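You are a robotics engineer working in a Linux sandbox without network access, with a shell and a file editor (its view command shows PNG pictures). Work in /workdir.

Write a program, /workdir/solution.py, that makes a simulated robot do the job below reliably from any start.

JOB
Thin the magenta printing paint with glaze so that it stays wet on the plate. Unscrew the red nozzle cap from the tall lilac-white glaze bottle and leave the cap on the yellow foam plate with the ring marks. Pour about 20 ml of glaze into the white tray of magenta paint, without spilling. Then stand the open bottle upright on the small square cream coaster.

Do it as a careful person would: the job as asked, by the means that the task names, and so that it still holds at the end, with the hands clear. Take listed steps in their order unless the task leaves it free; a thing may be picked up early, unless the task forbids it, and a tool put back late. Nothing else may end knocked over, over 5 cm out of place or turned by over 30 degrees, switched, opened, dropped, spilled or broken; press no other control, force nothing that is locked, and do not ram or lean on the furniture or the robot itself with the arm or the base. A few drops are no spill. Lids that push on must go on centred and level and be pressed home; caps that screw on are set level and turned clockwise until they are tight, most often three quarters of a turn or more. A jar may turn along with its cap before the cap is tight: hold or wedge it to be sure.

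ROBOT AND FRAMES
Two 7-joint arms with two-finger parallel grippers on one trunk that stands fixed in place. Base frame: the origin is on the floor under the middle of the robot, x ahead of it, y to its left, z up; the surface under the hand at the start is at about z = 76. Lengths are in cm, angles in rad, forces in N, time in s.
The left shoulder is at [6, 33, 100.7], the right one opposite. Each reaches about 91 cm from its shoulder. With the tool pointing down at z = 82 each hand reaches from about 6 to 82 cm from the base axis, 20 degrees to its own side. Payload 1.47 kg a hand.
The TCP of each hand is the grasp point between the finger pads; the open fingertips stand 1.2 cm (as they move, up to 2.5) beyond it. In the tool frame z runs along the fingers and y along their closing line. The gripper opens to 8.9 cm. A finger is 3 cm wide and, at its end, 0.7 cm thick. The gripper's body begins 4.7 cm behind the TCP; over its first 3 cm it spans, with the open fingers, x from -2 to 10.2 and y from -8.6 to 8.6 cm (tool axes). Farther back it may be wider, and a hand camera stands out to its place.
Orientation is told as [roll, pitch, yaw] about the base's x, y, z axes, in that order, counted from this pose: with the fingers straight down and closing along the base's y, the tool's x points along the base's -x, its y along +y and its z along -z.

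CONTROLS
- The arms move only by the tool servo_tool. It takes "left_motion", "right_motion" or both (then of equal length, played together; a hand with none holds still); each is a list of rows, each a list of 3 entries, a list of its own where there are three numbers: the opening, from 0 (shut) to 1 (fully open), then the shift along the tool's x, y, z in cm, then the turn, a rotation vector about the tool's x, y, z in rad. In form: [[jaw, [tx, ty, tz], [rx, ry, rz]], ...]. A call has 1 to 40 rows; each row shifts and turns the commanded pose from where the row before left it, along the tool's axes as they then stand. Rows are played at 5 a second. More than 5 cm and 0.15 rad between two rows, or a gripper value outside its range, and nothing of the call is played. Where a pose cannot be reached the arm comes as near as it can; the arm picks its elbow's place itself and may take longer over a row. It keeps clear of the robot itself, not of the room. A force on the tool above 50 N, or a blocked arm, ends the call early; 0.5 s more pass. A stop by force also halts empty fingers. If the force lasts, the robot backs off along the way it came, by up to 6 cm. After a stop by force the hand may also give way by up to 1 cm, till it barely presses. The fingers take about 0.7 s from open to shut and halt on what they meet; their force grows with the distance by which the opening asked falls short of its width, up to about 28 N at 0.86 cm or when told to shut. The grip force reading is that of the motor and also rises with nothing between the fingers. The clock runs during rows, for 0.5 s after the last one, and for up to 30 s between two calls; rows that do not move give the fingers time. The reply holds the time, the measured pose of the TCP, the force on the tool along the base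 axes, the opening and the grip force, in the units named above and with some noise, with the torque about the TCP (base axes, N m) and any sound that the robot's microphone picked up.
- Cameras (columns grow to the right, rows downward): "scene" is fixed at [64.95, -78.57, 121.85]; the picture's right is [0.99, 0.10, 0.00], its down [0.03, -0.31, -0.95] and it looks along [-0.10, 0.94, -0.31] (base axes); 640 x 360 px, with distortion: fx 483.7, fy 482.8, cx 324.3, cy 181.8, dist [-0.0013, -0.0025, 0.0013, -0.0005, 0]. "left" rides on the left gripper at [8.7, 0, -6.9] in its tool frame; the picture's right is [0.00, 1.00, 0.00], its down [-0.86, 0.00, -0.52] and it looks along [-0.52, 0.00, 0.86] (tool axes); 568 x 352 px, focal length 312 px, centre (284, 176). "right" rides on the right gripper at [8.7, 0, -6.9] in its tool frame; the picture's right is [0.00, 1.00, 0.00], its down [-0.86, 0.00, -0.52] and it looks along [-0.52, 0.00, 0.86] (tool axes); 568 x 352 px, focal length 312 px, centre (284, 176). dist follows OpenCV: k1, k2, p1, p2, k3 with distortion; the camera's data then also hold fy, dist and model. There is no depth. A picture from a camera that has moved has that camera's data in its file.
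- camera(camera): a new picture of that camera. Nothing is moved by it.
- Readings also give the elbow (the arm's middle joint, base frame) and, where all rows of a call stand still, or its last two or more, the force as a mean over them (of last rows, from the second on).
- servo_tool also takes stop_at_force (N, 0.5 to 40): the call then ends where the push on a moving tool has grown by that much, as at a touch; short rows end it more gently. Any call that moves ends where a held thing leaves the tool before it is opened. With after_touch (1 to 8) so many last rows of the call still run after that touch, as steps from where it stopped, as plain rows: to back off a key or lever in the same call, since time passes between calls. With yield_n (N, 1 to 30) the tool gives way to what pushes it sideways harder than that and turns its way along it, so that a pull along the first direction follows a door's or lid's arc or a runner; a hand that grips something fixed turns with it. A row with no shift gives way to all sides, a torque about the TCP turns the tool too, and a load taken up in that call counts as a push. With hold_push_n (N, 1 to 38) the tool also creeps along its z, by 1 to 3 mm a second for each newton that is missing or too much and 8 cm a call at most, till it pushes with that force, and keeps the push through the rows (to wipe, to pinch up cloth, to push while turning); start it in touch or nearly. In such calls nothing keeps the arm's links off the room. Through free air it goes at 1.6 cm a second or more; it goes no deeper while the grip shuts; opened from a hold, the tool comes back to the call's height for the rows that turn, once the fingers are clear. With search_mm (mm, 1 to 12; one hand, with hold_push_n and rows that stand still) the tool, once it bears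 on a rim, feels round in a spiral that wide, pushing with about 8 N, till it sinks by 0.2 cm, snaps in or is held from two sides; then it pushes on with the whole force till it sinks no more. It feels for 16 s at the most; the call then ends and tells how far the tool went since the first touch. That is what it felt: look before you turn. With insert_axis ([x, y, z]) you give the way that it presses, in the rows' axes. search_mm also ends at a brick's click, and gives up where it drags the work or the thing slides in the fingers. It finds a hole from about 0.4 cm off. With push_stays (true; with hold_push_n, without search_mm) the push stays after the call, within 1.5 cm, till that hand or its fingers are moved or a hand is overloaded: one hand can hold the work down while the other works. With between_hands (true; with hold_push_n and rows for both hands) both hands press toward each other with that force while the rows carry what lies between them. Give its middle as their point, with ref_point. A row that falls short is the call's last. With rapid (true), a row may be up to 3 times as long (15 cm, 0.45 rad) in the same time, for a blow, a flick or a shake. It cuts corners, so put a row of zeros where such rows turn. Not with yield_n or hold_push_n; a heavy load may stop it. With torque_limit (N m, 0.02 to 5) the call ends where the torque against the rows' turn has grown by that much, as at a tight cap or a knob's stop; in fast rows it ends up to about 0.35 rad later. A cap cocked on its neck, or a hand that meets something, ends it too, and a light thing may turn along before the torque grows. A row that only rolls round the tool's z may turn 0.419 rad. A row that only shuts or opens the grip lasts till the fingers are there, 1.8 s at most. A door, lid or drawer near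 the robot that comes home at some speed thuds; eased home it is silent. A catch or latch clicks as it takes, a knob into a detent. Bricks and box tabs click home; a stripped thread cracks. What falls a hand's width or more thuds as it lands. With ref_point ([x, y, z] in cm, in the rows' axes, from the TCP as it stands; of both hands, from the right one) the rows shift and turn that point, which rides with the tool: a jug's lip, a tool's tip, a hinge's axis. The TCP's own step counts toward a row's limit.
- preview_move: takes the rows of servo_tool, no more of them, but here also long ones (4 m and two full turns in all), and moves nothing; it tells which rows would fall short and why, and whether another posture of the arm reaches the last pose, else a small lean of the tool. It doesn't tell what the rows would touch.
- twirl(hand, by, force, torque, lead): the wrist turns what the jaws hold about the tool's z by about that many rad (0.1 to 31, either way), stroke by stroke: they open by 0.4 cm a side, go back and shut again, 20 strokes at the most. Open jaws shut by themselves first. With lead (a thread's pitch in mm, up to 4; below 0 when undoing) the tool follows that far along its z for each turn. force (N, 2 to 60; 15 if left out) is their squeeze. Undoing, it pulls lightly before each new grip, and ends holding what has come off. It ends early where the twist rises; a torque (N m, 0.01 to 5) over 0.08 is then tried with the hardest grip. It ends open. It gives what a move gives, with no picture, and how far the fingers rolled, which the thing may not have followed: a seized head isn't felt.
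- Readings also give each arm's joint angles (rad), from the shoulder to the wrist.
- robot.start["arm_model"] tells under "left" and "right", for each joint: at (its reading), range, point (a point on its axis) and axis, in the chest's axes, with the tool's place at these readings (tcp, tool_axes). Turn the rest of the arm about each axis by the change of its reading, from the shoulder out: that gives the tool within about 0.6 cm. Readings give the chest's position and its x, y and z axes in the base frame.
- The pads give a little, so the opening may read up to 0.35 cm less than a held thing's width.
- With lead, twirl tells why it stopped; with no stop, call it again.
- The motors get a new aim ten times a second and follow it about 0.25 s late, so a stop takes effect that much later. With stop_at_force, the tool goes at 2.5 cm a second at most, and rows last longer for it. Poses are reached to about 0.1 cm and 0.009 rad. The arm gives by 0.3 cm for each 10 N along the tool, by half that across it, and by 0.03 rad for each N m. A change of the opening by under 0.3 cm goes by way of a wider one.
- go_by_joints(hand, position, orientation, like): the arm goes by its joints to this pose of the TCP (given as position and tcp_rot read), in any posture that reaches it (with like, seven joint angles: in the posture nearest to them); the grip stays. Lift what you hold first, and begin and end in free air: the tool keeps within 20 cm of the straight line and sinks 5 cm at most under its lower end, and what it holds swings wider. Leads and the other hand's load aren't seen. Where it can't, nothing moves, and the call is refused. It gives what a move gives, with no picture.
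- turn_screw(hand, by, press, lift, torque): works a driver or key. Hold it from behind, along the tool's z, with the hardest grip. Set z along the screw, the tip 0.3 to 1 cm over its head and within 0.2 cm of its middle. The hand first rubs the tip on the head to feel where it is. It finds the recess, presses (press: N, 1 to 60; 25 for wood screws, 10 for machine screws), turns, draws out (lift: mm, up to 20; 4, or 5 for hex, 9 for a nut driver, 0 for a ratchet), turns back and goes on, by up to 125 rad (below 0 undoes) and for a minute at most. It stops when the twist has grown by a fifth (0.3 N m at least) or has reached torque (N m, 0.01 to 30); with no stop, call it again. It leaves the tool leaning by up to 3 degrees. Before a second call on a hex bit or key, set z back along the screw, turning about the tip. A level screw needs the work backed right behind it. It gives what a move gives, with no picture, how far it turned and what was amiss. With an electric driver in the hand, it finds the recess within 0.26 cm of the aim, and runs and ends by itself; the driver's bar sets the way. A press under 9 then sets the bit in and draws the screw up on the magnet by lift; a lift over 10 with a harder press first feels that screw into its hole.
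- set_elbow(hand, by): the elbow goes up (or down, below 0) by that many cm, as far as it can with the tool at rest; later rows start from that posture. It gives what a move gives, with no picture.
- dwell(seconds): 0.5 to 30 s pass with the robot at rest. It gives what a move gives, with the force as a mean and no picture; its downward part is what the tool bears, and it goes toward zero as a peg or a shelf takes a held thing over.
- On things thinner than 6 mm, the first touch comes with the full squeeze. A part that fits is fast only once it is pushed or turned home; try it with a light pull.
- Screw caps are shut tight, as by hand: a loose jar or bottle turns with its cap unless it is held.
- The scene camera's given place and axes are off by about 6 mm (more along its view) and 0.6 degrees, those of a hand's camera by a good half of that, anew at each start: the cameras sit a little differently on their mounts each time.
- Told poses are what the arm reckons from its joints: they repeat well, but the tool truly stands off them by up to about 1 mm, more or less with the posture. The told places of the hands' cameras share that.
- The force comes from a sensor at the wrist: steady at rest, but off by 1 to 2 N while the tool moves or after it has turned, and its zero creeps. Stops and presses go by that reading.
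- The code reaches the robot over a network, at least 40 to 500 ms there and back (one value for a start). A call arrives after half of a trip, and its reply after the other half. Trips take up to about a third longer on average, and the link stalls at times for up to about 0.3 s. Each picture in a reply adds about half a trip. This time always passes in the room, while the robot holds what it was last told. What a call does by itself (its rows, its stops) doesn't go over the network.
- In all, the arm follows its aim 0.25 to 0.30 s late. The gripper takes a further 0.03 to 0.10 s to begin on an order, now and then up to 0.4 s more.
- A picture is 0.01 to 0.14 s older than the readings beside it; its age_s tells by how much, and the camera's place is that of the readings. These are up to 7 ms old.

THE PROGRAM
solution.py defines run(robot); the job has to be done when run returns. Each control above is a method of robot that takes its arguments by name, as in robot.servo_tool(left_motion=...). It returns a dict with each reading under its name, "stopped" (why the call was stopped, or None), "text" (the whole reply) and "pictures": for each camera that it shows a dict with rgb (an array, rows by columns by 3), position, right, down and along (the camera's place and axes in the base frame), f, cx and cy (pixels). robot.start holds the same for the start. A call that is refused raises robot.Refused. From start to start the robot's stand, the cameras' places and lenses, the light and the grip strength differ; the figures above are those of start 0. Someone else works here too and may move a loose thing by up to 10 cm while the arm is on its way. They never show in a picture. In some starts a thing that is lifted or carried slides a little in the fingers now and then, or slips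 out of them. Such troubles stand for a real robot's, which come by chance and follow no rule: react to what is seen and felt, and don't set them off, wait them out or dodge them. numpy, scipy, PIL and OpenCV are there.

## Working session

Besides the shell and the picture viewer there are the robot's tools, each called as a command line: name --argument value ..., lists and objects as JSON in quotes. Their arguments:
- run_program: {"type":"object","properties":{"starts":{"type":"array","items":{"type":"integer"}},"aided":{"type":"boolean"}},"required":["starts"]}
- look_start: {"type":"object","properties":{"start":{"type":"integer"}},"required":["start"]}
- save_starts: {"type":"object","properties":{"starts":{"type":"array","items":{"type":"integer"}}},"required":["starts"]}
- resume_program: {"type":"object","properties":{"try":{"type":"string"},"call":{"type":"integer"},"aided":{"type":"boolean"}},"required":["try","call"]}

Start 0 reads:
time_s: 0.0
left_position: [35.18, 17.14, 115.93]
left_tcp_rot: [0.0, -0.002, 0.0]
left_contact_force: [0.0, 0.0, 0.0]
left_wrist_torque: [0.0, 0.0, 0.0]
left_finger_gap: 8.89
left_grasp_force: 0.1
left_joint angles: [0.836, -0.456, -0.234, 1.908, -0.103, 1.677, -2.527]
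left_elbow: [1.31, 40.01, 129.29]
right_position: [37.73, -10.61, 112.91]
right_tcp_rot: [0.0, -0.002, 0.0]
right_contact_force: [0.0, 0.0, 0.0]
right_wrist_torque: [0.0, 0.0, 0.0]
right_finger_gap: 8.89
right_grasp_force: 0.2
right_joint angles: [0.871, -0.29, -0.208, 1.868, -0.059, 1.559, -2.47]
right_elbow: [4.61, -36.39, 130.21]
chest position: [0.0, -0.01, 100.7]
chest axes: [[1.0, 0.0, 0.0], [0.0, 1.0, 0.0], [0.0, 0.0, 1.0]]
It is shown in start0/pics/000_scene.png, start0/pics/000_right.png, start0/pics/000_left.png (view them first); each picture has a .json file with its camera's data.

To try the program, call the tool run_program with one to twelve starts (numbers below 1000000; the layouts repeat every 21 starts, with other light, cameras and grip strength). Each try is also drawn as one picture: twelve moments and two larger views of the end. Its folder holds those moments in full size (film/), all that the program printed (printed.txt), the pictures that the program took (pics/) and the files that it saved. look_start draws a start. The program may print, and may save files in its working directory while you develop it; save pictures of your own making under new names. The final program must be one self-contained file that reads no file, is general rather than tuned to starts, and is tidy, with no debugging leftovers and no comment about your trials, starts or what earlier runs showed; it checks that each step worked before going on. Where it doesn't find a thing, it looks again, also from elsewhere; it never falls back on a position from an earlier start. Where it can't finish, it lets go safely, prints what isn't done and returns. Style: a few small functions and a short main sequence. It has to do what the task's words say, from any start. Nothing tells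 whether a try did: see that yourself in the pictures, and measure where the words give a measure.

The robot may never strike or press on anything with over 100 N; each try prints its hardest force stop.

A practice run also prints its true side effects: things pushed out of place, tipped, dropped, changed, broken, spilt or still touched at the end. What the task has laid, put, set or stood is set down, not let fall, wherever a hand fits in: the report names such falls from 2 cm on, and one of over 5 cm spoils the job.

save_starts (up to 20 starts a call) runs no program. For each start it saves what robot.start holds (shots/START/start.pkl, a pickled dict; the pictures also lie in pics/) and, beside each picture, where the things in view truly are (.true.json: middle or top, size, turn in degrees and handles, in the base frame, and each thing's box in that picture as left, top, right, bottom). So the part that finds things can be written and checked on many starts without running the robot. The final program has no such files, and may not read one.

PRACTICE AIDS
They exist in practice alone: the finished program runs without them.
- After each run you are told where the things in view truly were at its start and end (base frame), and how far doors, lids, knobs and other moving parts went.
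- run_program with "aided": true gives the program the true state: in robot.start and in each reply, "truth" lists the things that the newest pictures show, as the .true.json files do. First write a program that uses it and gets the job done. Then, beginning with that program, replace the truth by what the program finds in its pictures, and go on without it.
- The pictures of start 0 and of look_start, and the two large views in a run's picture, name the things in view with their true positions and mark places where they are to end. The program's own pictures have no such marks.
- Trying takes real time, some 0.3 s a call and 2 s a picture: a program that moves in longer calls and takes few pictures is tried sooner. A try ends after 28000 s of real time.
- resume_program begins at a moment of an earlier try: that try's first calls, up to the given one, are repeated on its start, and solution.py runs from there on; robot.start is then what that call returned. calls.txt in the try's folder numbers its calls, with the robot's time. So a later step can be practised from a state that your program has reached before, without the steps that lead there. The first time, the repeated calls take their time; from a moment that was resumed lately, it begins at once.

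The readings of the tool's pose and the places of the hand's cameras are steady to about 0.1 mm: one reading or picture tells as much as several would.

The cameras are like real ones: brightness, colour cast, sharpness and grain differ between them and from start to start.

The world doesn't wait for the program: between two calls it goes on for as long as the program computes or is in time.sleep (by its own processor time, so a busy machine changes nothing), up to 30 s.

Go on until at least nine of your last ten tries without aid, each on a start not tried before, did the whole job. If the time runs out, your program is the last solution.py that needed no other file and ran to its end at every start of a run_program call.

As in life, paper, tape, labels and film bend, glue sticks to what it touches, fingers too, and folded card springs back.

```bash
cd /workdir; ls -R . | head -50; cat start0/pics/*.json; nproc; python3 -V
```

```text
.:
pics
start0

./pics:

./start0:
pics

./start0/pics:
000_left.json
000_left.png
000_right.json
000_right.png
000_scene.json
000_scene.png
{"position": [26.54, 17.16, 122.79], "right": [-0.0021, 1.0, 0.0005], "down": [0.8547, 0.0016, 0.5192], "along": [0.5192, 0.0015, -0.8547], "f": 312.0, "cx": 284.0, "cy": 176.0, "age_s": 0.051}{"position": [29.01, -10.52, 119.89], "right": [-0.0013, 1.0, 0.0005], "down": [0.8544, 0.0009, 0.5195], "along": [0.5195, 0.0011, -0.8544], "f": 312.0, "cx": 284.0, "cy": 176.0, "age_s": 0.034}{"position": [64.95, -78.57, 121.85], "right": [0.9945, 0.1045, 0.0], "down": [0.0327, -0.311, -0.9499], "along": [-0.0992, 0.9447, -0.3127], "f": 483.7, "cx": 324.3, "cy": 181.8, "fy": 482.8, "dist": [-0.0013, -0.0025, 0.0013, -0.0005, 0], "model": "radial", "age_s": 0.05}2
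Python 3.13.15
```

View /workdir/start0/pics/000_scene.png

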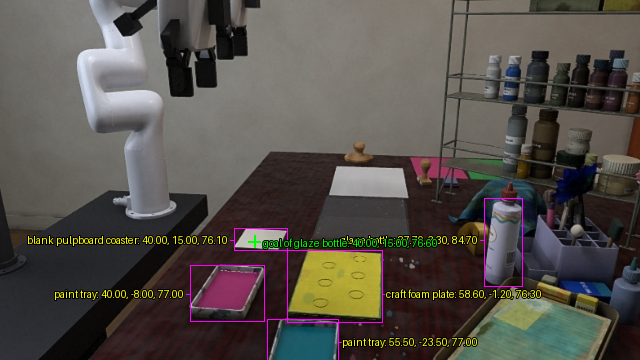

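View /workdir/start0/pics/000_right.png

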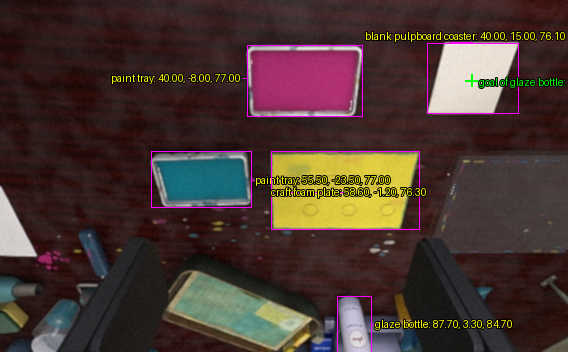

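View /workdir/start0/pics/000_left.png

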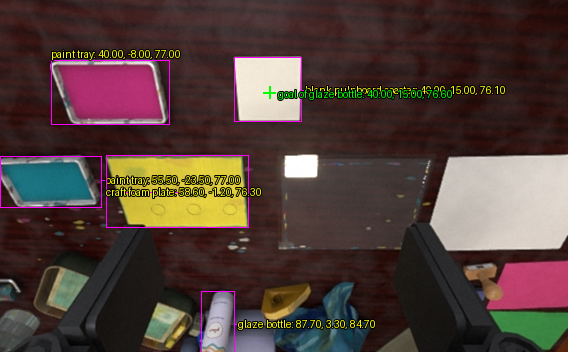

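save_starts --starts '[0,1,2,3,4,5,6,7,8,9,10,11,12,13,14,15,16,17,18,19]'

```text
shots/0: start.pkl, pics/000_scene.true.json, pics/000_right.true.json, pics/000_left.true.json
shots/1: start.pkl, pics/000_scene.true.json, pics/000_right.true.json, pics/000_left.true.json
shots/2: start.pkl, pics/000_scene.true.json, pics/000_right.true.json, pics/000_left.true.json
shots/3: start.pkl, pics/000_scene.true.json, pics/000_right.true.json, pics/000_left.true.json
shots/4: start.pkl, pics/000_scene.true.json, pics/000_right.true.json, pics/000_left.true.json
shots/5: start.pkl, pics/000_scene.true.json, pics/000_right.true.json, pics/000_left.true.json
shots/6: start.pkl, pics/000_scene.true.json, pics/000_right.true.json, pics/000_left.true.json
shots/7: start.pkl, pics/000_scene.true.json, pics/000_right.true.json, pics/000_left.true.json
shots/8: start.pkl, pics/000_scene.true.json, pics/000_right.true.json, pics/000_left.true.json
shots/9: start.pkl, pics/000_scene.true.json, pics/000_right.true.json, pics/000_left.true.json
shots/10: start.pkl, pics/000_scene.true.json, pics/000_right.true.json, pics/000_left.true.json
shots/11: start.pkl, pics/000_scene.true.json, pics/000_right.true.json, pics/000_left.true.json
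shots/12: start.pkl, pics/000_scene.true.json, pics/000_right.true.json, pics/000_left.true.json
shots/13: start.pkl, pics/000_scene.true.json, pics/000_right.true.json, pics/000_left.true.json
shots/14: start.pkl, pics/000_scene.true.json, pics/000_right.true.json, pics/000_left.true.json
shots/15: start.pkl, pics/000_scene.true.json, pics/000_right.true.json, pics/000_left.true.json
shots/16: start.pkl, pics/000_scene.true.json, pics/000_right.true.json, pics/000_left.true.json
shots/17: start.pkl, pics/000_scene.true.json, pics/000_right.true.json, pics/000_left.true.json
shots/18: start.pkl, pics/000_scene.true.json, pics/000_right.true.json, pics/000_left.true.json
shots/19: start.pkl, pics/000_scene.true.json, pics/000_right.true.json, pics/000_left.true.json
```

```bash
cd /workdir; ls -R shots/0; cat shots/0/pics/*.true.json
```

```text
shots/0:
pics
start.pkl

shots/0/pics:
000_left.json
000_left.png
000_left.true.json
000_right.json
000_right.png
000_right.true.json
000_scene.json
000_scene.png
000_scene.true.json
{"time_s": 0.0, "things": [{"name": "glaze bottle", "centre": [87.7, 3.3, 84.7], "size": [4.8, 4.8, 17.4], "yaw": -86.0, "tilt": 0, "foot_top_z": [76.0, 93.4], "box": [201, 291, 234, 352]}, {"name": "paint tray", "centre": [40.0, -8.0, 77.0], "size": [14.5, 9.0, 2.0], "yaw": -90.0, "tilt": 0, "foot_top_z": [76.0, 78.0], "box": [51, 60, 169, 124]}, {"name": "blank pulpboard coaster", "centre": [40.0, 15.0, 76.1], "size": [9.5, 9.5, 0.3], "yaw": -90.0, "tilt": 0, "foot_top_z": [76.0, 76.3], "box": [234, 57, 301, 121]}, {"name": "paint tray", "centre": [55.5, -23.5, 77.0], "size": [14.5, 9.0, 2.0], "yaw": -88.0, "tilt": 0, "foot_top_z": [76.0, 78.0], "box": [0, 156, 101, 207]}, {"name": "craft foam plate", "centre": [58.6, -1.2, 76.3], "size": [22.9, 15.2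, 0.7], "yaw": -90.0, "tilt": 0, "foot_top_z": [76.0, 76.7], "box": [106, 155, 248, 227]}]}{"time_s": 0.0, "things": [{"name": "glaze bottle", "centre": [87.7, 3.3, 84.7], "size": [4.8, 4.8, 17.4], "yaw": -86.0, "tilt": 0, "foot_top_z": [76.0, 93.4], "box": [337, 296, 371, 352]}, {"name": "paint tray", "centre": [40.0, -8.0, 77.0], "size": [14.5, 9.0, 2.0], "yaw": -90.0, "tilt": 0, "foot_top_z": [76.0, 78.0], "box": [247, 45, 362, 116]}, {"name": "blank pulpboard coaster", "centre": [40.0, 15.0, 76.1], "size": [9.5, 9.5, 0.3], "yaw": -90.0, "tilt": 0, "foot_top_z": [76.0, 76.3], "box": [427, 43, 518, 113]}, {"name": "paint tray", "centre": [55.5, -23.5, 77.0], "size": [14.5, 9.0, 2.0], "yaw": -88.0, "tilt": 0, "foot_top_z": [76.0, 78.0], "box": [151, 151, 251, 207]}, {"name": "craft foam plate", "centre": [58.6, -1.2, 76.3], "size": [22.9, 15.2, 0.7], "yaw": -90.0, "tilt": 0, "foot_top_z": [76.0, 76.7], "box": [271, 151, 419, 229]}]}{"time_s": 0.0, "things": [{"name": "glaze bottle", "centre": [87.7, 3.3, 84.7], "size": [4.8, 4.8, 17.4], "yaw": -86.0, "tilt": 0, "foot_top_z": [76.0, 93.4], "box": [484, 198, 522, 286]}, {"name": "paint tray", "centre": [40.0, -8.0, 77.0], "size": [14.5, 9.0, 2.0], "yaw": -90.0, "tilt": 0, "foot_top_z": [76.0, 78.0], "box": [190, 265, 264, 321]}, {"name": "blank pulpboard coaster", "centre": [40.0, 15.0, 76.1], "size": [9.5, 9.5, 0.3], "yaw": -90.0, "tilt": 0, "foot_top_z": [76.0, 76.3], "box": [234, 228, 287, 250]}, {"name": "paint tray", "centre": [55.5, -23.5, 77.0], "size": [14.5, 9.0, 2.0], "yaw": -88.0, "tilt": 0, "foot_top_z": [76.0, 78.0], "box": [267, 319, 338, 365]}, {"name": "craft foam plate", "centre": [58.6, -1.2, 76.3], "size": [22.9, 15.2, 0.7], "yaw": -90.0, "tilt": 0, "foot_top_z": [76.0, 76.7], "box": [287, 250, 382, 322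]}]}
```

```bash
cd /workdir; cat > ov.py <<'E'
import json,pickle,numpy as np
from PIL import Image
ims=[]
for s in range(20):
    d=pickle.load(open(f'shots/{s}/start.pkl','rb'))
    th={}
    for c in ['scene','left','right']:
        for t in json.load(open(f'shots/{s}/pics/000_{c}.true.json'))['things']:
            th[(t['name'],tuple(t['centre']))]=t
    print(s,d['left_position'],d['right_position'],d['pictures']['scene']['position'],d['pictures']['scene']['along'])
    for k,t in sorted(th.items()): print('    ',t['name'],t['centre'],t['size'],t['yaw'])
    ims.append(d['pictures'])
for k in range(5):
    W=Image.new('RGB',(640+568*2,360*4))
    for j in range(4):
        p=ims[k*4+j]
        W.paste(Image.fromarray(p['scene']['rgb']),(0,360*j));W.paste(Image.fromarray(p['right']['rgb']),(640,360*j));W.paste(Image.fromarray(p['left']['rgb']),(640+568,360*j))
    W.save(f'pics/ov{k}.png')
d=pickle.load(open(f'shots/0/start.pkl','rb'))
for k,v in d.items():
    if k!='pictures': print(k,repr(v))
print({k:v for k,v in d['pictures']['scene'].items() if k!='rgb'})
E
python3 ov.py
```

```text
0 [35.18, 17.14, 115.93] [37.73, -10.61, 112.91] [ 64.95 -78.57 121.85] [-0.0992  0.9447 -0.3127]
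     blank pulpboard coaster [40.0, 15.0, 76.1] [9.5, 9.5, 0.3] -90.0
     craft foam plate [58.6, -1.2, 76.3] [22.9, 15.2, 0.7] -90.0
     glaze bottle [87.7, 3.3, 84.7] [4.8, 4.8, 17.4] -86.0
     paint tray [40.0, -8.0, 77.0] [14.5, 9.0, 2.0] -90.0
     paint tray [55.5, -23.5, 77.0] [14.5, 9.0, 2.0] -88.0
1 [36.96, 12.83, 115.48] [34.73, -18.07, 112.35] [  1.09 -69.84 121.03] [ 0.5988  0.7355 -0.317 ]
     blank pulpboard coaster [40.0, 5.0, 76.1] [9.5, 9.5, 0.3] -90.0
     craft foam plate [58.6, -11.2, 76.3] [22.9, 15.2, 0.7] -90.0
     glaze bottle [87.7, -6.7, 84.7] [4.8, 4.8, 17.4] -86.0
     paint tray [40.0, -18.0, 77.0] [14.5, 9.0, 2.0] -90.0
     paint tray [55.5, -33.5, 77.0] [14.5, 9.0, 2.0] -88.0
2 [37.46, 11.34, 117.27] [35.49, -16.57, 109.97] [ 62.03  79.23 119.15] [-0.1317 -0.9498 -0.2839]
     blank pulpboard coaster [40.0, 10.0, 76.1] [9.5, 9.5, 0.3] -90.0
     craft foam plate [58.6, -6.2, 76.3] [22.9, 15.2, 0.7] -90.0
     glaze bottle [87.7, -1.7, 84.7] [4.8, 4.8, 17.4] -86.0
     paint tray [40.0, -13.0, 77.0] [14.5, 9.0, 2.0] -90.0
     paint tray [55.5, -28.5, 77.0] [14.5, 9.0, 2.0] -88.0
3 [36.59, 13.9, 116.82] [43.12, -16.95, 106.82] [ 96.29 -68.19 120.55] [-0.4202  0.8619 -0.2839]
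     blank pulpboard coaster [40.0, 15.0, 76.1] [9.5, 9.5, 0.3] -90.0
     craft foam plate [58.6, -1.2, 76.3] [22.9, 15.2, 0.7] -90.0
     glaze bottle [87.7, 3.3, 84.7] [4.8, 4.8, 17.4] -86.0
     paint tray [40.0, -8.0, 77.0] [14.5, 9.0, 2.0] -90.0
     paint tray [55.5, -23.5, 77.0] [14.5, 9.0, 2.0] -88.0
4 [37.12, 12.6, 109.93] [33.8, -19.76, 111.17] [110.69 -60.5  128.57] [-0.6156  0.672  -0.4117]
     blank pulpboard coaster [40.0, 5.0, 76.1] [9.5, 9.5, 0.3] -90.0
     craft foam plate [58.6, -11.2, 76.3] [22.9, 15.2, 0.7] -90.0
     gel printing plate [61.7, 19.5, 76.6] [27.0, 21.6, 1.2] -90.0
     glaze bottle [87.7, -6.7, 84.7] [4.8, 4.8, 17.4] -86.0
     paint tray [40.0, -18.0, 77.0] [14.5, 9.0, 2.0] -90.0
     paint tray [55.5, -33.5, 77.0] [14.5, 9.0, 2.0] -88.0
5 [37.17, 12.47, 113.28] [35.12, -17.28, 115.6] [108.77 -62.83 120.27] [-0.5994  0.7515 -0.2756]
     blank pulpboard coaster [40.0, 10.0, 76.1] [9.5, 9.5, 0.3] -90.0
     glaze bottle [87.7, -1.7, 84.7] [4.8, 4.8, 17.4] -86.0
     paint tray [40.0, -13.0, 77.0] [14.5, 9.0, 2.0] -90.0
6 [36.32, 14.61, 114.98] [37.43, -11.48, 112.56] [ 59.24 -78.29 124.82] [-0.045   0.9359 -0.3494]
     blank pulpboard coaster [40.0, 15.0, 76.1] [9.5, 9.5, 0.3] -90.0
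     craft foam plate [58.6, -1.2, 76.3] [22.9, 15.2, 0.7] -90.0
     glaze bottle [87.7, 3.3, 84.7] [4.8, 4.8, 17.4] -86.0
     paint tray [40.0, -8.0, 77.0] [14.5, 9.0, 2.0] -90.0
     paint tray [55.5, -23.5, 77.0] [14.5, 9.0, 2.0] -88.0
7 [37.67, 10.68, 107.99] [38.53, -25.6, 109.91] [ 54.43 -91.95 111.3 ] [ 0.011   0.9819 -0.1892]
     blank pulpboard coaster [40.0, 5.0, 76.1] [9.5, 9.5, 0.3] -90.0
     craft foam plate [58.6, -11.2, 76.3] [22.9, 15.2, 0.7] -90.0
     gel printing plate [61.7, 19.5, 76.6] [27.0, 21.6, 1.2] -90.0
     glaze bottle [87.7, -6.7, 84.7] [4.8, 4.8, 17.4] -86.0
     paint tray [40.0, -18.0, 77.0] [14.5, 9.0, 2.0] -90.0
     paint tray [55.5, -33.5, 77.0] [14.5, 9.0, 2.0] -88.0
8 [37.47, 11.29, 106.75] [34.48, -18.54, 112.38] [119.15 -48.09 125.7 ] [-0.7309  0.5628 -0.386 ]
     blank pulpboard coaster [40.0, 10.0, 76.1] [9.5, 9.5, 0.3] -90.0
     craft foam plate [58.6, -6.2, 76.3] [22.9, 15.2, 0.7] -90.0
     gel printing plate [61.7, 24.5, 76.6] [27.0, 21.6, 1.2] -90.0
     glaze bottle [87.7, -1.7, 84.7] [4.8, 4.8, 17.4] -86.0
     paint tray [40.0, -13.0, 77.0] [14.5, 9.0, 2.0] -90.0
     paint tray [55.5, -28.5, 77.0] [14.5, 9.0, 2.0] -88.0
9 [37.85, 10.08, 106.7] [35.66, -16.16, 112.92] [105.62 -73.26 112.61] [-0.5308  0.8291 -0.1756]
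     blank pulpboard coaster [40.0, 5.0, 76.1] [9.5, 9.5, 0.3] -90.0
     craft foam plate [58.6, -11.2, 76.3] [22.9, 15.2, 0.7] -90.0
     gel printing plate [61.7, 19.5, 76.6] [27.0, 21.6, 1.2] -90.0
     glaze bottle [87.7, -6.7, 84.7] [4.8, 4.8, 17.4] -86.0
     paint tray [40.0, -18.0, 77.0] [14.5, 9.0, 2.0] -90.0
     paint tray [55.5, -33.5, 77.0] [14.5, 9.0, 2.0] -88.0
10 [37.09, 12.63, 107.85] [35.3, -16.88, 111.82] [ 62.08 -83.17 124.34] [-0.0681  0.9367 -0.3433]
     blank pulpboard coaster [40.0, 10.0, 76.1] [9.5, 9.5, 0.3] -90.0
     craft foam plate [58.6, -6.2, 76.3] [22.9, 15.2, 0.7] -90.0
     gel printing plate [61.7, 24.5, 76.6] [27.0, 21.6, 1.2] -90.0
     glaze bottle [87.7, -1.7, 84.7] [4.8, 4.8, 17.4] -86.0
     paint tray [40.0, -13.0, 77.0] [14.5, 9.0, 2.0] -90.0
     paint tray [55.5, -28.5, 77.0] [14.5, 9.0, 2.0] -88.0
11 [37.14, 12.28, 107.35] [41.69, -19.93, 107.67] [120.84 -97.44 126.84] [-0.5147  0.8183 -0.2558]
     blank pulpboard coaster [40.0, 10.0, 76.1] [9.5, 9.5, 0.3] -90.0
     craft foam plate [58.6, -6.2, 76.3] [22.9, 15.2, 0.7] -90.0
     gel printing plate [61.7, 24.5, 76.6] [27.0, 21.6, 1.2] -90.0
     glaze bottle [87.7, -1.7, 84.7] [4.8, 4.8, 17.4] -86.0
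     paint tray [40.0, -13.0, 77.0] [14.5, 9.0, 2.0] -90.0
     paint tray [55.5, -28.5, 77.0] [14.5, 9.0, 2.0] -88.0
12 [37.31, 11.96, 109.77] [34.69, -18.08, 115.72] [111.26 -55.91 129.28] [-0.6302  0.6597 -0.4094]
     blank pulpboard coaster [40.0, 10.0, 76.1] [9.5, 9.5, 0.3] -90.0
     craft foam plate [58.6, -6.2, 76.3] [22.9, 15.2, 0.7] -90.0
     gel printing plate [61.7, 24.5, 76.6] [27.0, 21.6, 1.2] -90.0
     glaze bottle [87.7, -1.7, 84.7] [4.8, 4.8, 17.4] -86.0
     paint tray [40.0, -13.0, 77.0] [14.5, 9.0, 2.0] -90.0
13 [37.18, 12.34, 109.01] [36.6, -13.98, 110.77] [ 74.93  75.21 123.95] [-0.262  -0.9051 -0.3348]
     blank pulpboard coaster [40.0, 10.0, 76.1] [9.5, 9.5, 0.3] -90.0
     craft foam plate [58.6, -6.2, 76.3] [22.9, 15.2, 0.7] -90.0
     gel printing plate [61.7, 24.5, 76.6] [27.0, 21.6, 1.2] -90.0
     glaze bottle [87.7, -1.7, 84.7] [4.8, 4.8, 17.4] -86.0
     paint tray [40.0, -13.0, 77.0] [14.5, 9.0, 2.0] -90.0
     paint tray [55.5, -28.5, 77.0] [14.5, 9.0, 2.0] -88.0
14 [36.03, 15.36, 114.01] [35.93, -15.45, 117.08] [ 69.36  80.38 109.31] [-0.2106 -0.9649 -0.1568]
     blank pulpboard coaster [40.0, 10.0, 76.1] [9.5, 9.5, 0.3] -90.0
     glaze bottle [87.7, -1.7, 84.7] [4.8, 4.8, 17.4] -86.0
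     paint tray [40.0, -13.0, 77.0] [14.5, 9.0, 2.0] -90.0
15 [35.99, 15.39, 112.21] [36.69, -13.67, 113.94] [ 102.73 -110.21  116.35] [-0.3619  0.9176 -0.1646]
     blank pulpboard coaster [40.0, 10.0, 76.1] [9.5, 9.5, 0.3] -90.0
     craft foam plate [58.6, -6.2, 76.3] [22.9, 15.2, 0.7] -90.0
     gel printing plate [61.7, 24.5, 76.6] [27.0, 21.6, 1.2] -90.0
     glaze bottle [87.7, -1.7, 84.7] [4.8, 4.8, 17.4] -86.0
     paint tray [40.0, -13.0, 77.0] [14.5, 9.0, 2.0] -90.0
     paint tray [55.5, -28.5, 77.0] [14.5, 9.0, 2.0] -88.0
16 [43.57, 15.55, 106.67] [35.51, -16.51, 109.7] [  9.17 -69.36 127.43] [ 0.4263  0.8203 -0.3813]
     blank pulpboard coaster [40.0, 10.0, 76.1] [9.5, 9.5, 0.3] -90.0
     craft foam plate [58.6, -6.2, 76.3] [22.9, 15.2, 0.7] -90.0
     gel printing plate [61.7, 24.5, 76.6] [27.0, 21.6, 1.2] -90.0
     glaze bottle [87.7, -1.7, 84.7] [4.8, 4.8, 17.4] -86.0
     paint tray [40.0, -13.0, 77.0] [14.5, 9.0, 2.0] -90.0
     paint tray [55.5, -28.5, 77.0] [14.5, 9.0, 2.0] -88.0
17 [36.17, 15.01, 112.87] [35.15, -17.31, 114.6] [ 66.44 -85.15 114.26] [-0.1072  0.9695 -0.2206]
     blank pulpboard coaster [40.0, 10.0, 76.1] [9.5, 9.5, 0.3] -90.0
     glaze bottle [87.7, -1.7, 84.7] [4.8, 4.8, 17.4] -86.0
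     paint tray [40.0, -13.0, 77.0] [14.5, 9.0, 2.0] -90.0
     paint tray [55.5, -28.5, 77.0] [14.5, 9.0, 2.0] -88.0
18 [41.72, 20.02, 111.52] [36.63, -13.8, 111.31] [106.93 -60.8  123.  ] [-0.5689  0.7568 -0.3217]
     blank pulpboard coaster [40.0, 10.0, 76.1] [9.5, 9.5, 0.3] -90.0
     craft foam plate [58.6, -6.2, 76.3] [22.9, 15.2, 0.7] -90.0
     gel printing plate [61.7, 24.5, 76.6] [27.0, 21.6, 1.2] -90.0
     glaze bottle [87.7, -1.7, 84.7] [4.8, 4.8, 17.4] -86.0
     paint tray [40.0, -13.0, 77.0] [14.5, 9.0, 2.0] -90.0
     paint tray [55.5, -28.5, 77.0] [14.5, 9.0, 2.0] -88.0
19 [42.62, 17.96, 106.67] [34.11, -19.31, 117.32] [  92.91 -106.65  138.89] [-0.2926  0.8815 -0.3705]
     blank pulpboard coaster [40.0, 10.0, 76.1] [9.5, 9.5, 0.3] -90.0
     craft foam plate [58.6, -6.2, 76.3] [22.9, 15.2, 0.7] -90.0
     gel printing plate [61.7, 24.5, 76.6] [27.0, 21.6, 1.2] -90.0
     glaze bottle [87.7, -1.7, 84.7] [4.8, 4.8, 17.4] -86.0
     paint tray [40.0, -13.0, 77.0] [14.5, 9.0, 2.0] -90.0
stopped None
text 'time_s: 0.0\nleft_position: [35.18, 17.14, 115.93]\nleft_tcp_rot: [0.0, -0.002, 0.0]\nleft_contact_force: [0.0, 0.0, 0.0]\nleft_wrist_torque: [0.0, 0.0, 0.0]\nleft_finger_gap: 8.89\nleft_grasp_force: 0.1\nleft_joint angles: [0.836, -0.456, -0.234, 1.908, -0.103, 1.677, -2.527]\nleft_elbow: [1.31, 40.01, 129.29]\nright_position: [37.73, -10.61, 112.91]\nright_tcp_rot: [0.0, -0.002, 0.0]\nright_contact_force: [0.0, 0.0, 0.0]\nright_wrist_torque: [0.0, 0.0, 0.0]\nright_finger_gap: 8.89\nright_grasp_force: 0.2\nright_joint angles: [0.871, -0.29, -0.208, 1.868, -0.059, 1.559, -2.47]\nright_elbow: [4.61, -36.39, 130.21]\nchest position: [0.0, -0.01, 100.7]\nchest axes: [[1.0, 0.0, 0.0], [0.0, 1.0, 0.0], [0.0, 0.0, 1.0]]'
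time_s 0.0
left_position [35.18, 17.14, 115.93]
left_tcp_rot [0.0, -0.002, 0.0]
left_contact_force [0.0, 0.0, 0.0]
left_wrist_torque [0.0, 0.0, 0.0]
left_finger_gap 8.89
left_grasp_force 0.1
left_joint angles [0.836, -0.456, -0.234, 1.908, -0.103, 1.677, -2.527]
left_elbow [1.31, 40.01, 129.29]
right_position [37.73, -10.61, 112.91]
right_tcp_rot [0.0, -0.002, 0.0]
right_contact_force [0.0, 0.0, 0.0]
right_wrist_torque [0.0, 0.0, 0.0]
right_finger_gap 8.89
right_grasp_force 0.2
right_joint angles [0.871, -0.29, -0.208, 1.868, -0.059, 1.559, -2.47]
right_elbow [4.61, -36.39, 130.21]
chest position [0.0, -0.01, 100.7]
chest axes [[1.0, 0.0, 0.0], [0.0, 1.0, 0.0], [0.0, 0.0, 1.0]]
arm_model {'left': {'at': [0.83531, -0.45588, -0.23405, 1.90817, -0.1035, 1.67709, -2.52741], 'range': [[-3.05433, 3.05433], [-2.02458, 2.05949], [-3.05433, 3.05433], [-0.05236, 3.15905], [-3.05433, 3.05433], [-1.65806, 3.10669], [-3.05433, 3.05433]], 'point': [[6.0, 33.0, 0.0], [6.0, 33.0, 0.0], [-2.65, 42.57, 26.31], [1.32, 39.98, 28.56], [28.95, 21.51, 39.88], [28.95, 21.51, 39.88], [35.18, 17.13, 30.19]], 'axis': [[0.0, 0.0, -1.0], [0.7415, 0.6709, 0.0], [0.2954, -0.3265, -0.8979], [0.5816, 0.8071, -0.1021], [-0.813, 0.5723, -0.107], [0.5756, 0.8178, 0.0006], [-0.001, 0.0, 1.0]], 'slides': [False, False, False, False, False, False, False], 'tcp': [35.19, 17.13, 15.21], 'tool_axes': [[-1.0, -0.0008, -0.001], [-0.0008, 1.0, 0.0], [0.001, 0.0, -1.0]]}, 'right': {'at': [0.87022, -0.2906, -0.20752, 1.86715, -0.06004, 1.55823, -2.46964], 'range': [[-3.05433, 3.05433], [-2.02458, 2.05949], [-3.05433, 3.05433], [-0.05236, 3.15905], [-3.05433, 3.05433], [-1.65806, 3.10669], [-3.05433, 3.05433]], 'point': [[6.0, -33.0, 0.0], [6.0, -33.0, 0.0], [0.59, -39.42, 28.07], [4.59, -36.35, 29.54], [31.75, -15.34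, 36.88], [31.75, -15.34, 36.88], [37.71, -10.61, 27.19]], 'axis': [[0.0, 0.0, 1.0], [-0.7645, 0.6447, 0.0], [-0.1847, -0.219, 0.9581], [-0.6208, 0.7818, 0.059], [0.7827, 0.6223, -0.0117], [-0.6224, 0.7827, -0.0009], [0.0013, -0.0001, -1.0]], 'slides': [False, False, False, False, False, False, False], 'tcp': [37.73, -10.61, 12.21], 'tool_axes': [[-1.0, 0.0002, -0.0013], [0.0002, 1.0, -0.0001], [0.0013, -0.0001, -1.0]]}}
{'position': array([ 64.95, -78.57, 121.85]), 'right': array([0.9945, 0.1045, 0.    ]), 'down': array([ 0.0327, -0.311 , -0.9499]), 'along': array([-0.0992,  0.9447, -0.3127]), 'f': 483.7, 'cx': 324.3, 'cy': 181.8, 'fy': 482.8, 'dist': array([-0.0013, -0.0025,  0.0013, -0.0005,  0.    ]), 'model': 'radial', 'age_s': 0.05}
```

View /workdir/pics/ov0.png

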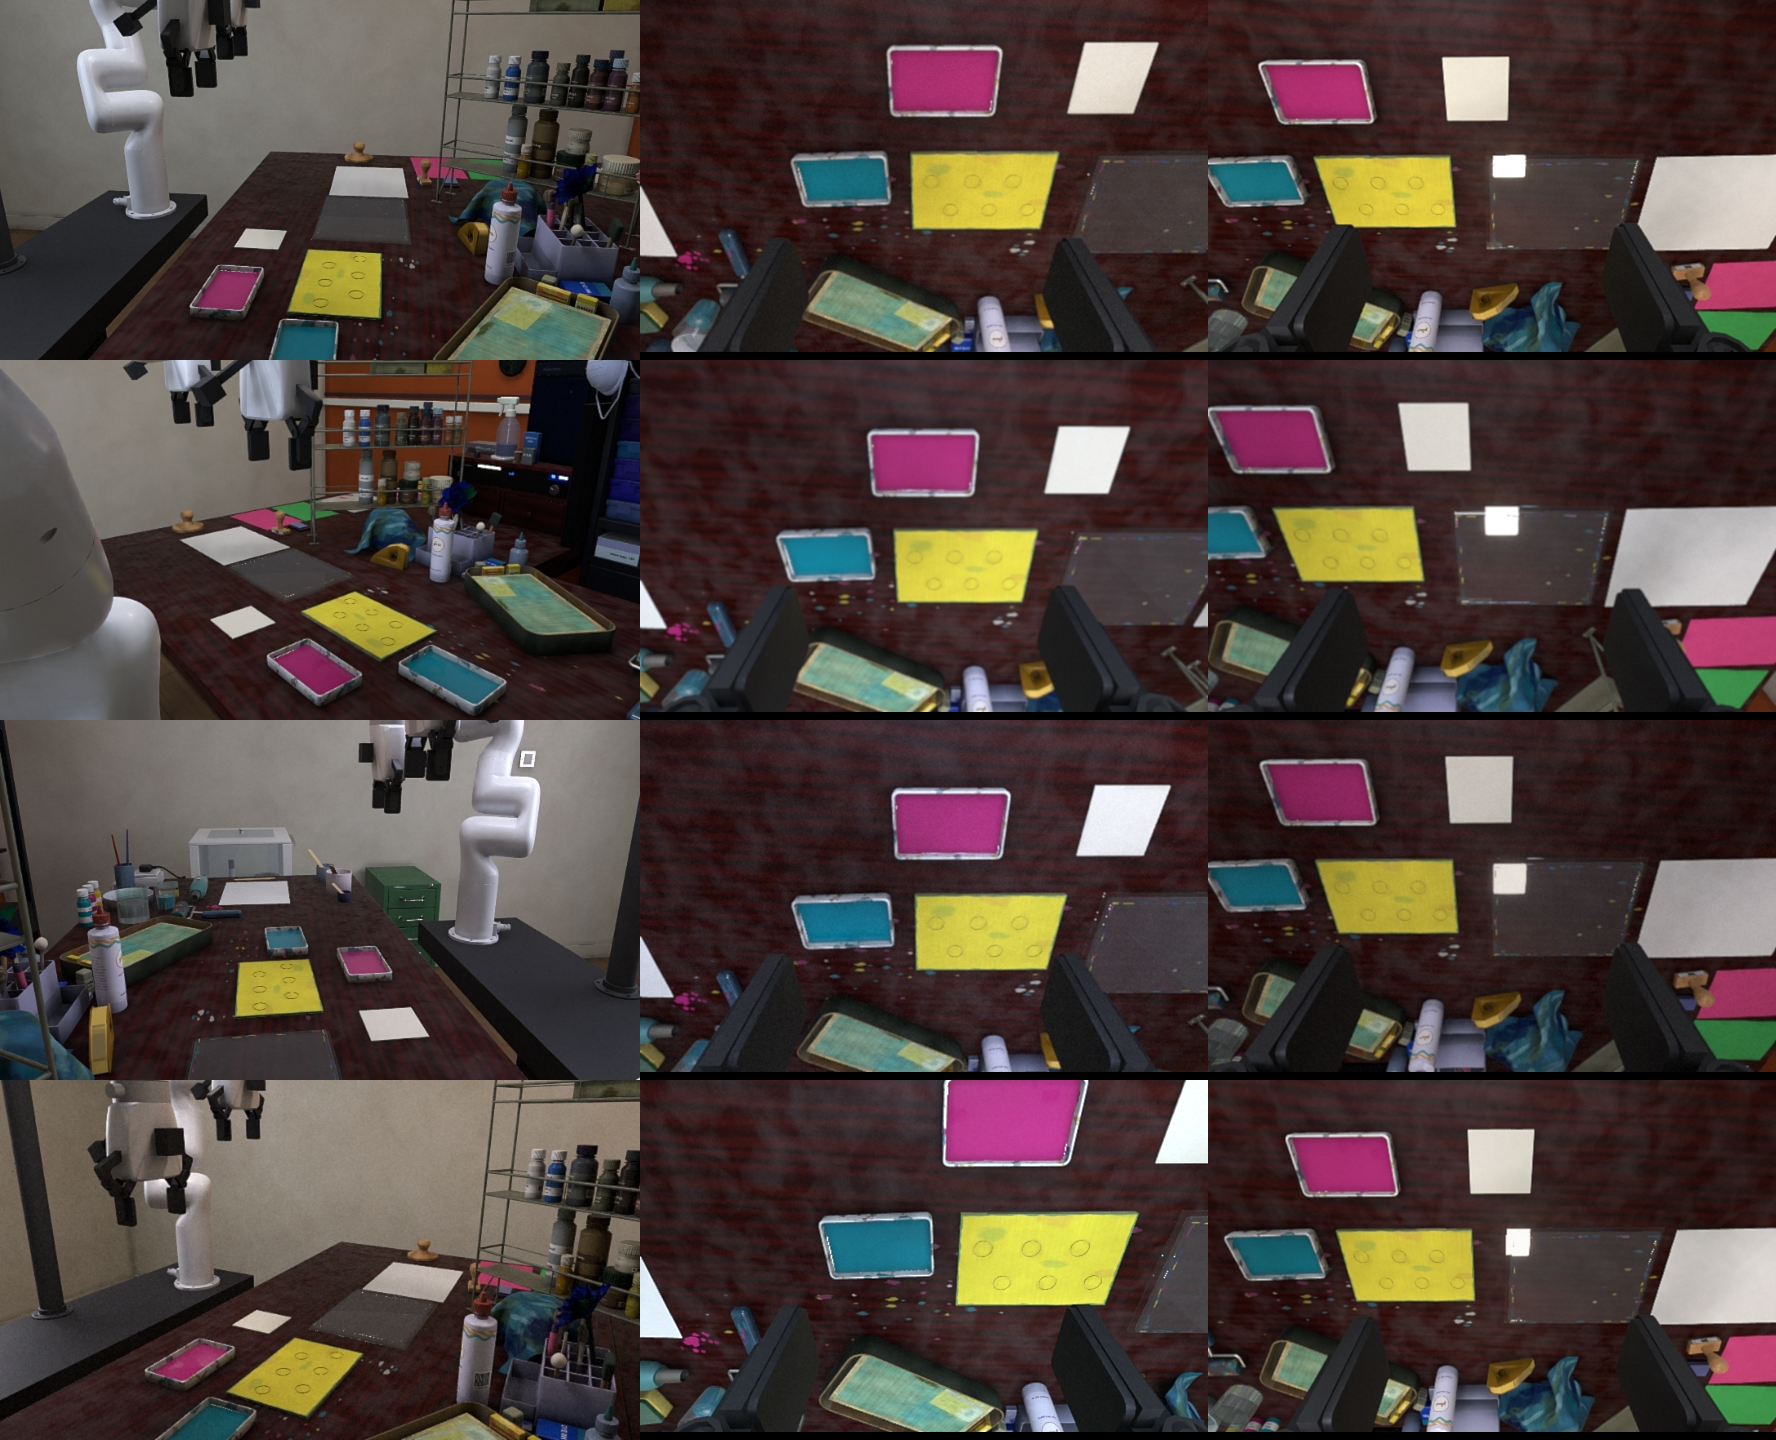

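View /workdir/pics/ov1.png

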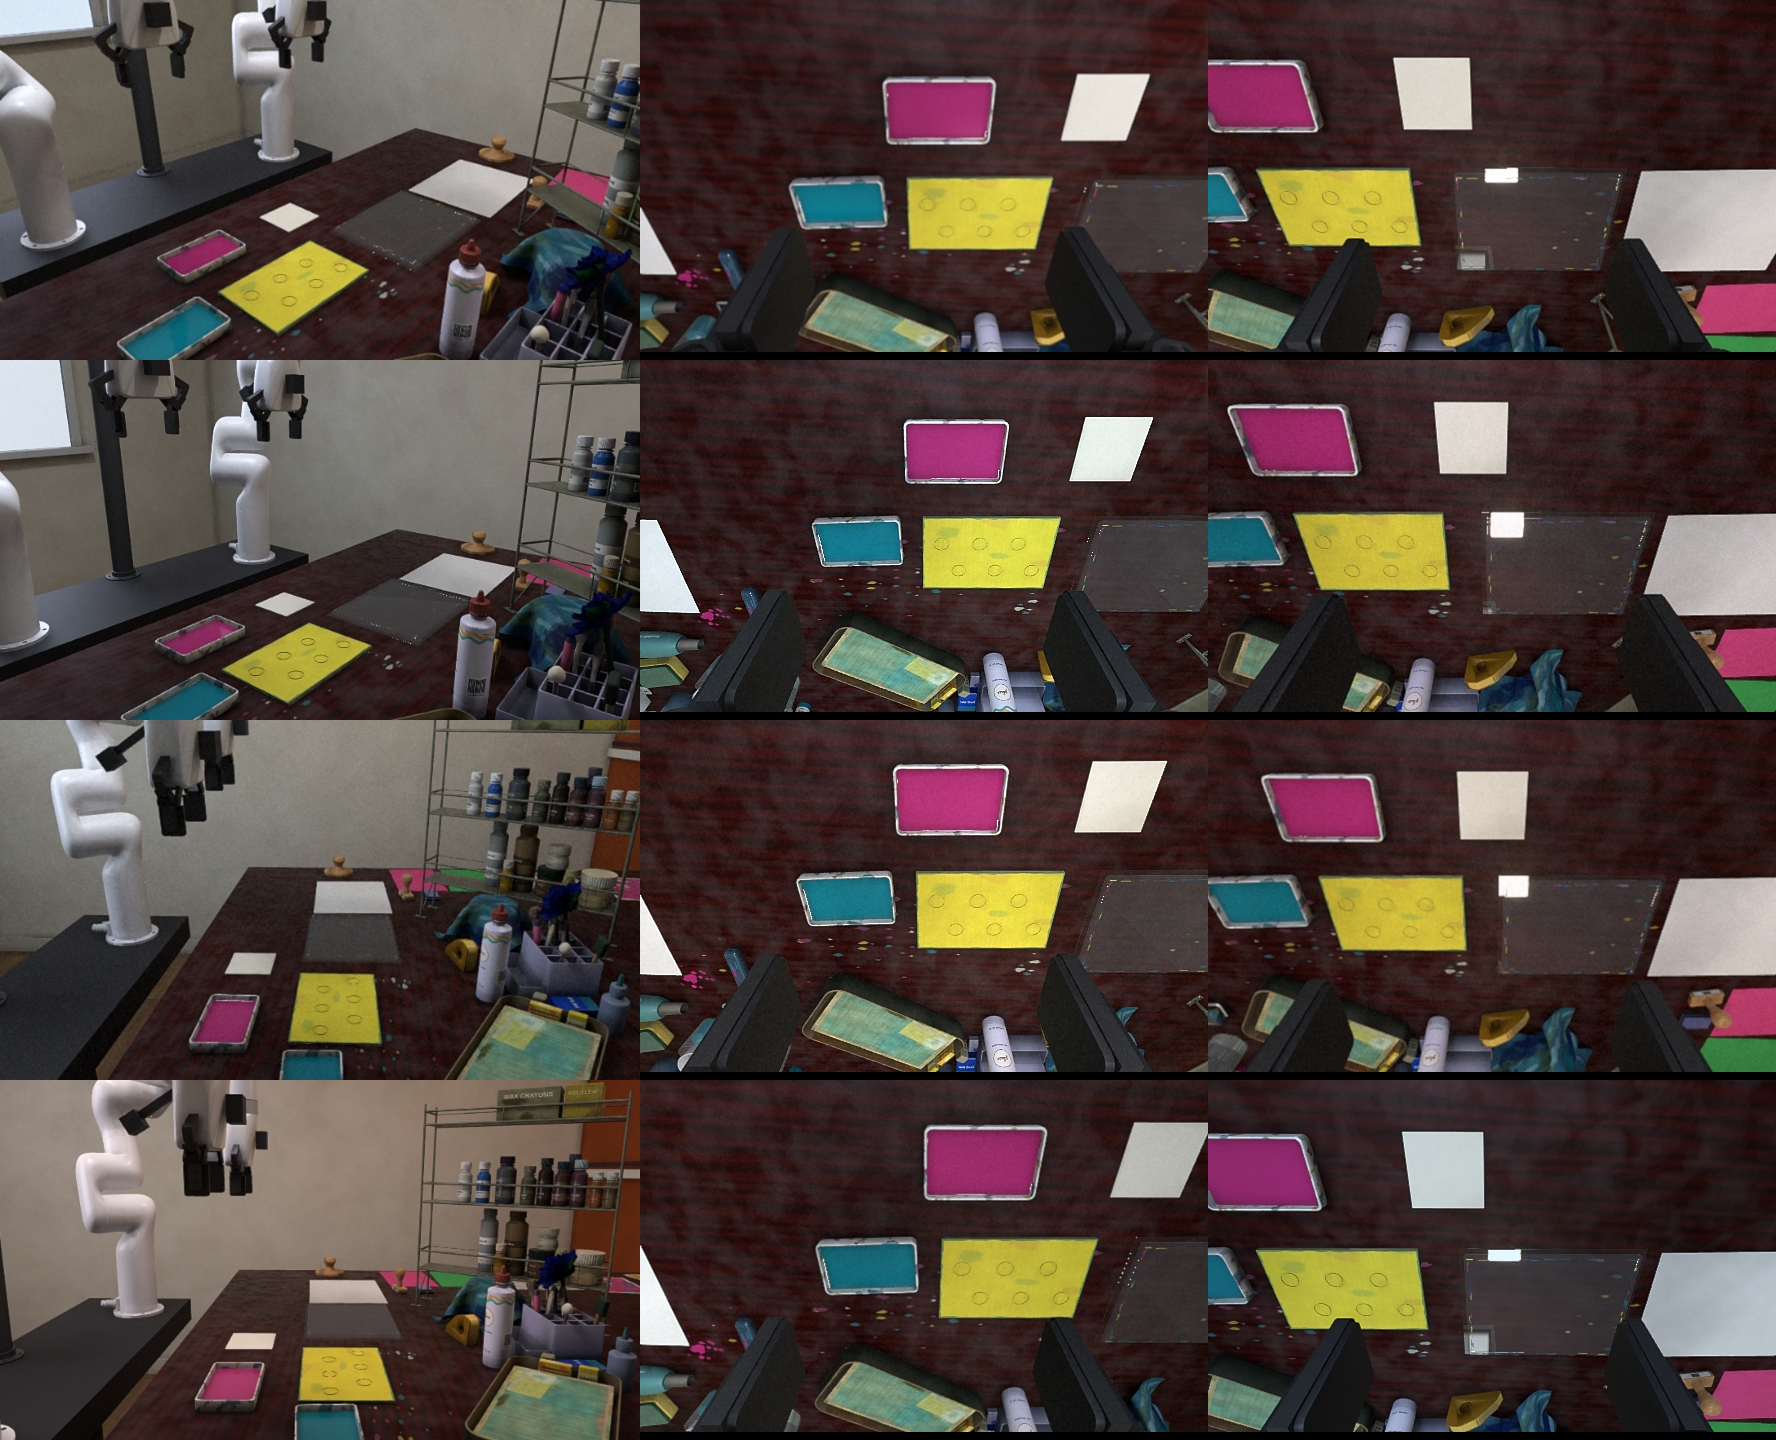

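View /workdir/pics/ov3.png

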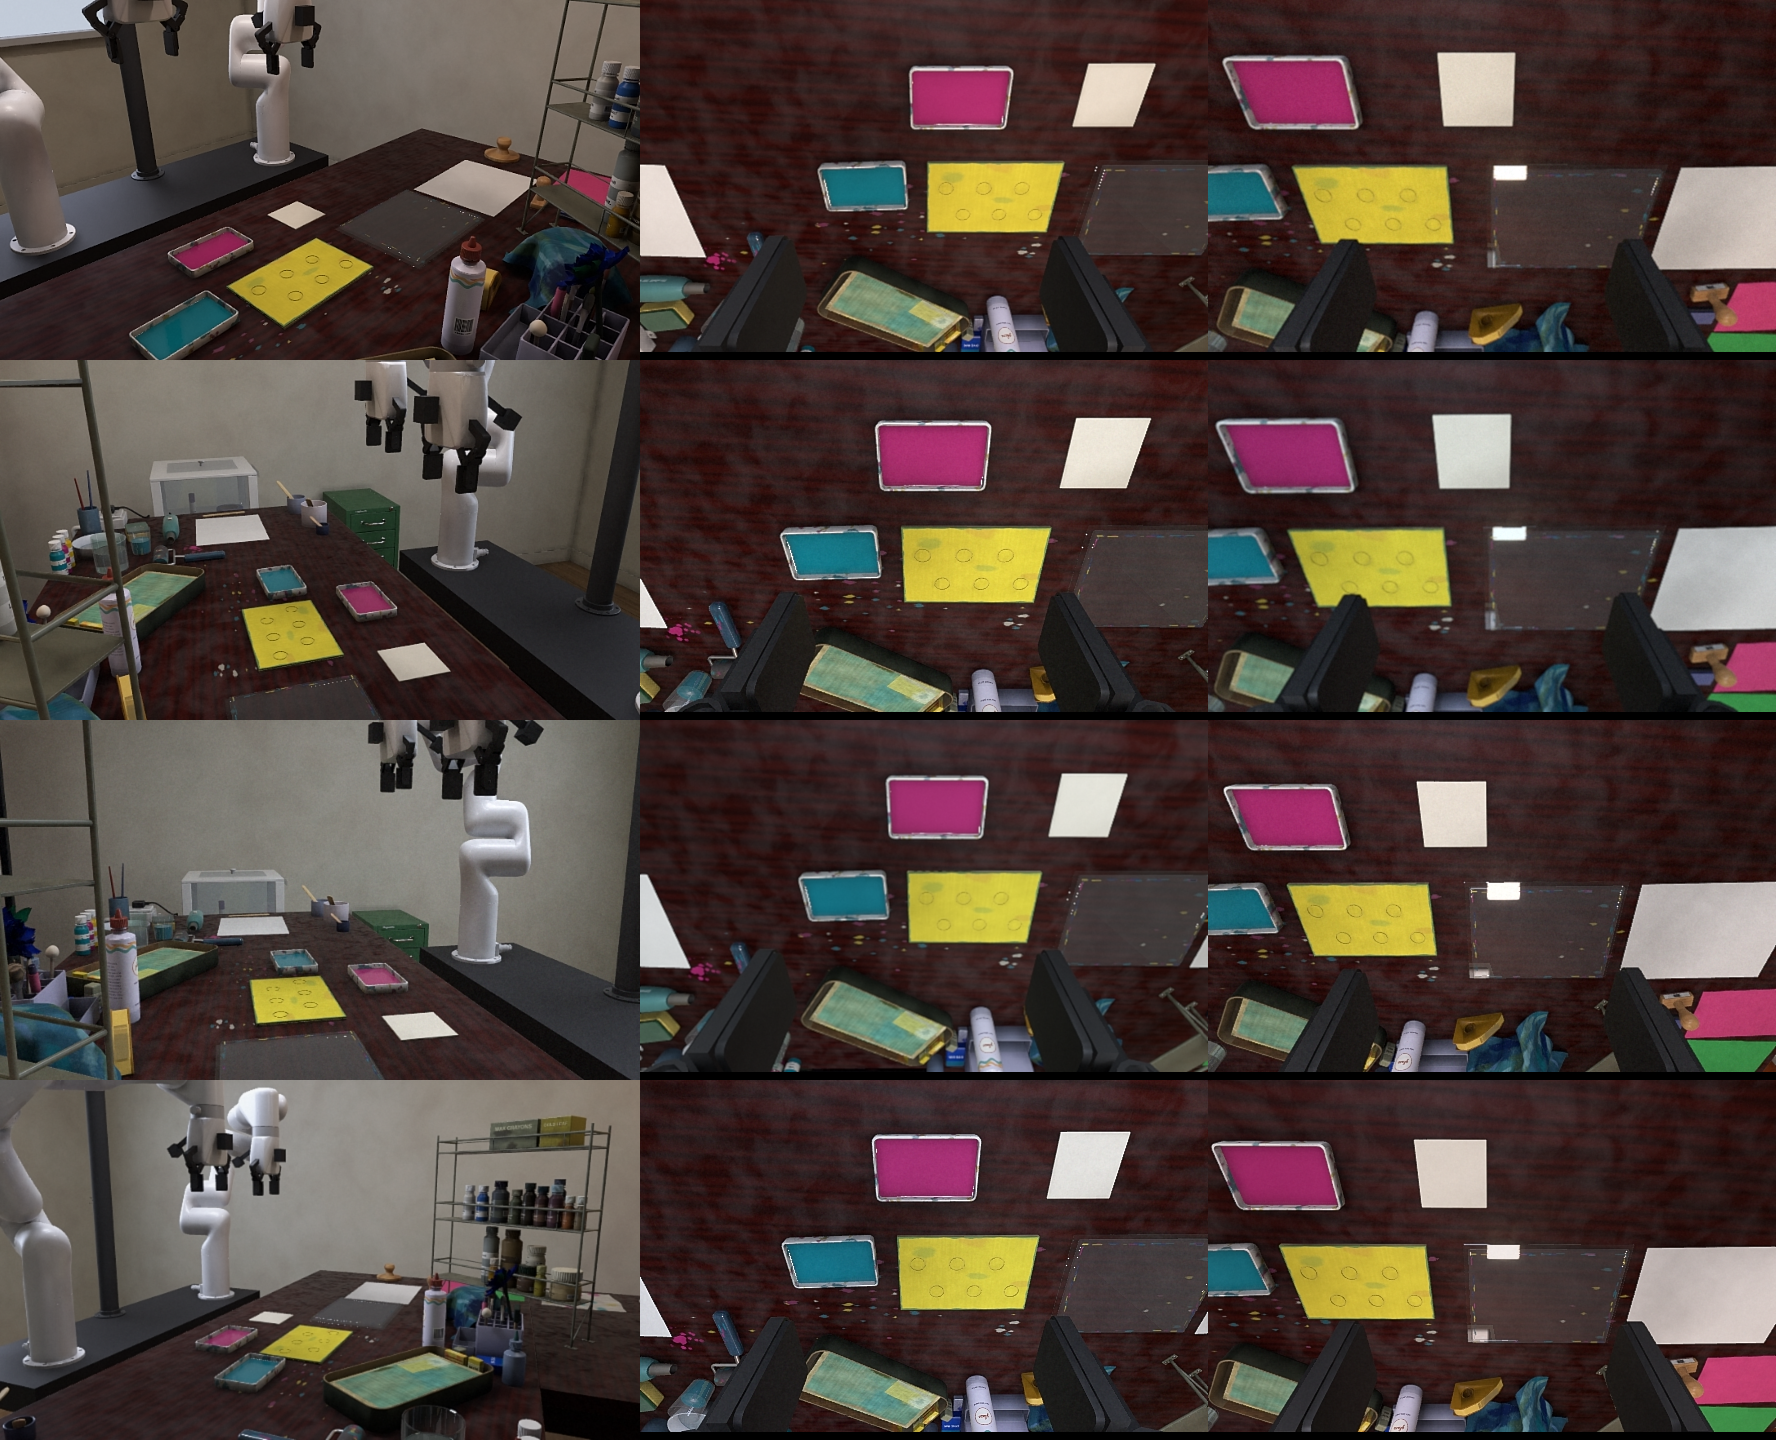

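```bash
cd /workdir; cat > z.py <<'E'
import json,pickle,numpy as np
from PIL import Image
W=Image.new('RGB',(1800,1200))
for i,s in enumerate([0,2,3,5,7,14]):
    d=pickle.load(open(f'shots/{s}/start.pkl','rb'))
    t=[t for t in json.load(open(f'shots/{s}/pics/000_scene.true.json'))['things'] if 'bottle' in t['name']][0]
    b=t['box'];cx=(b[0]+b[2])//2;cy=(b[1]+b[3])//2
    W.paste(Image.fromarray(d['pictures']['scene']['rgb']).crop((cx-75,cy-75,cx+75,cy+75)).resize((600,600),Image.BICUBIC),(i%3*600,i//3*600))
W.save('pics/z.png')
E
python3 z.py
```

```text
(no output)
```

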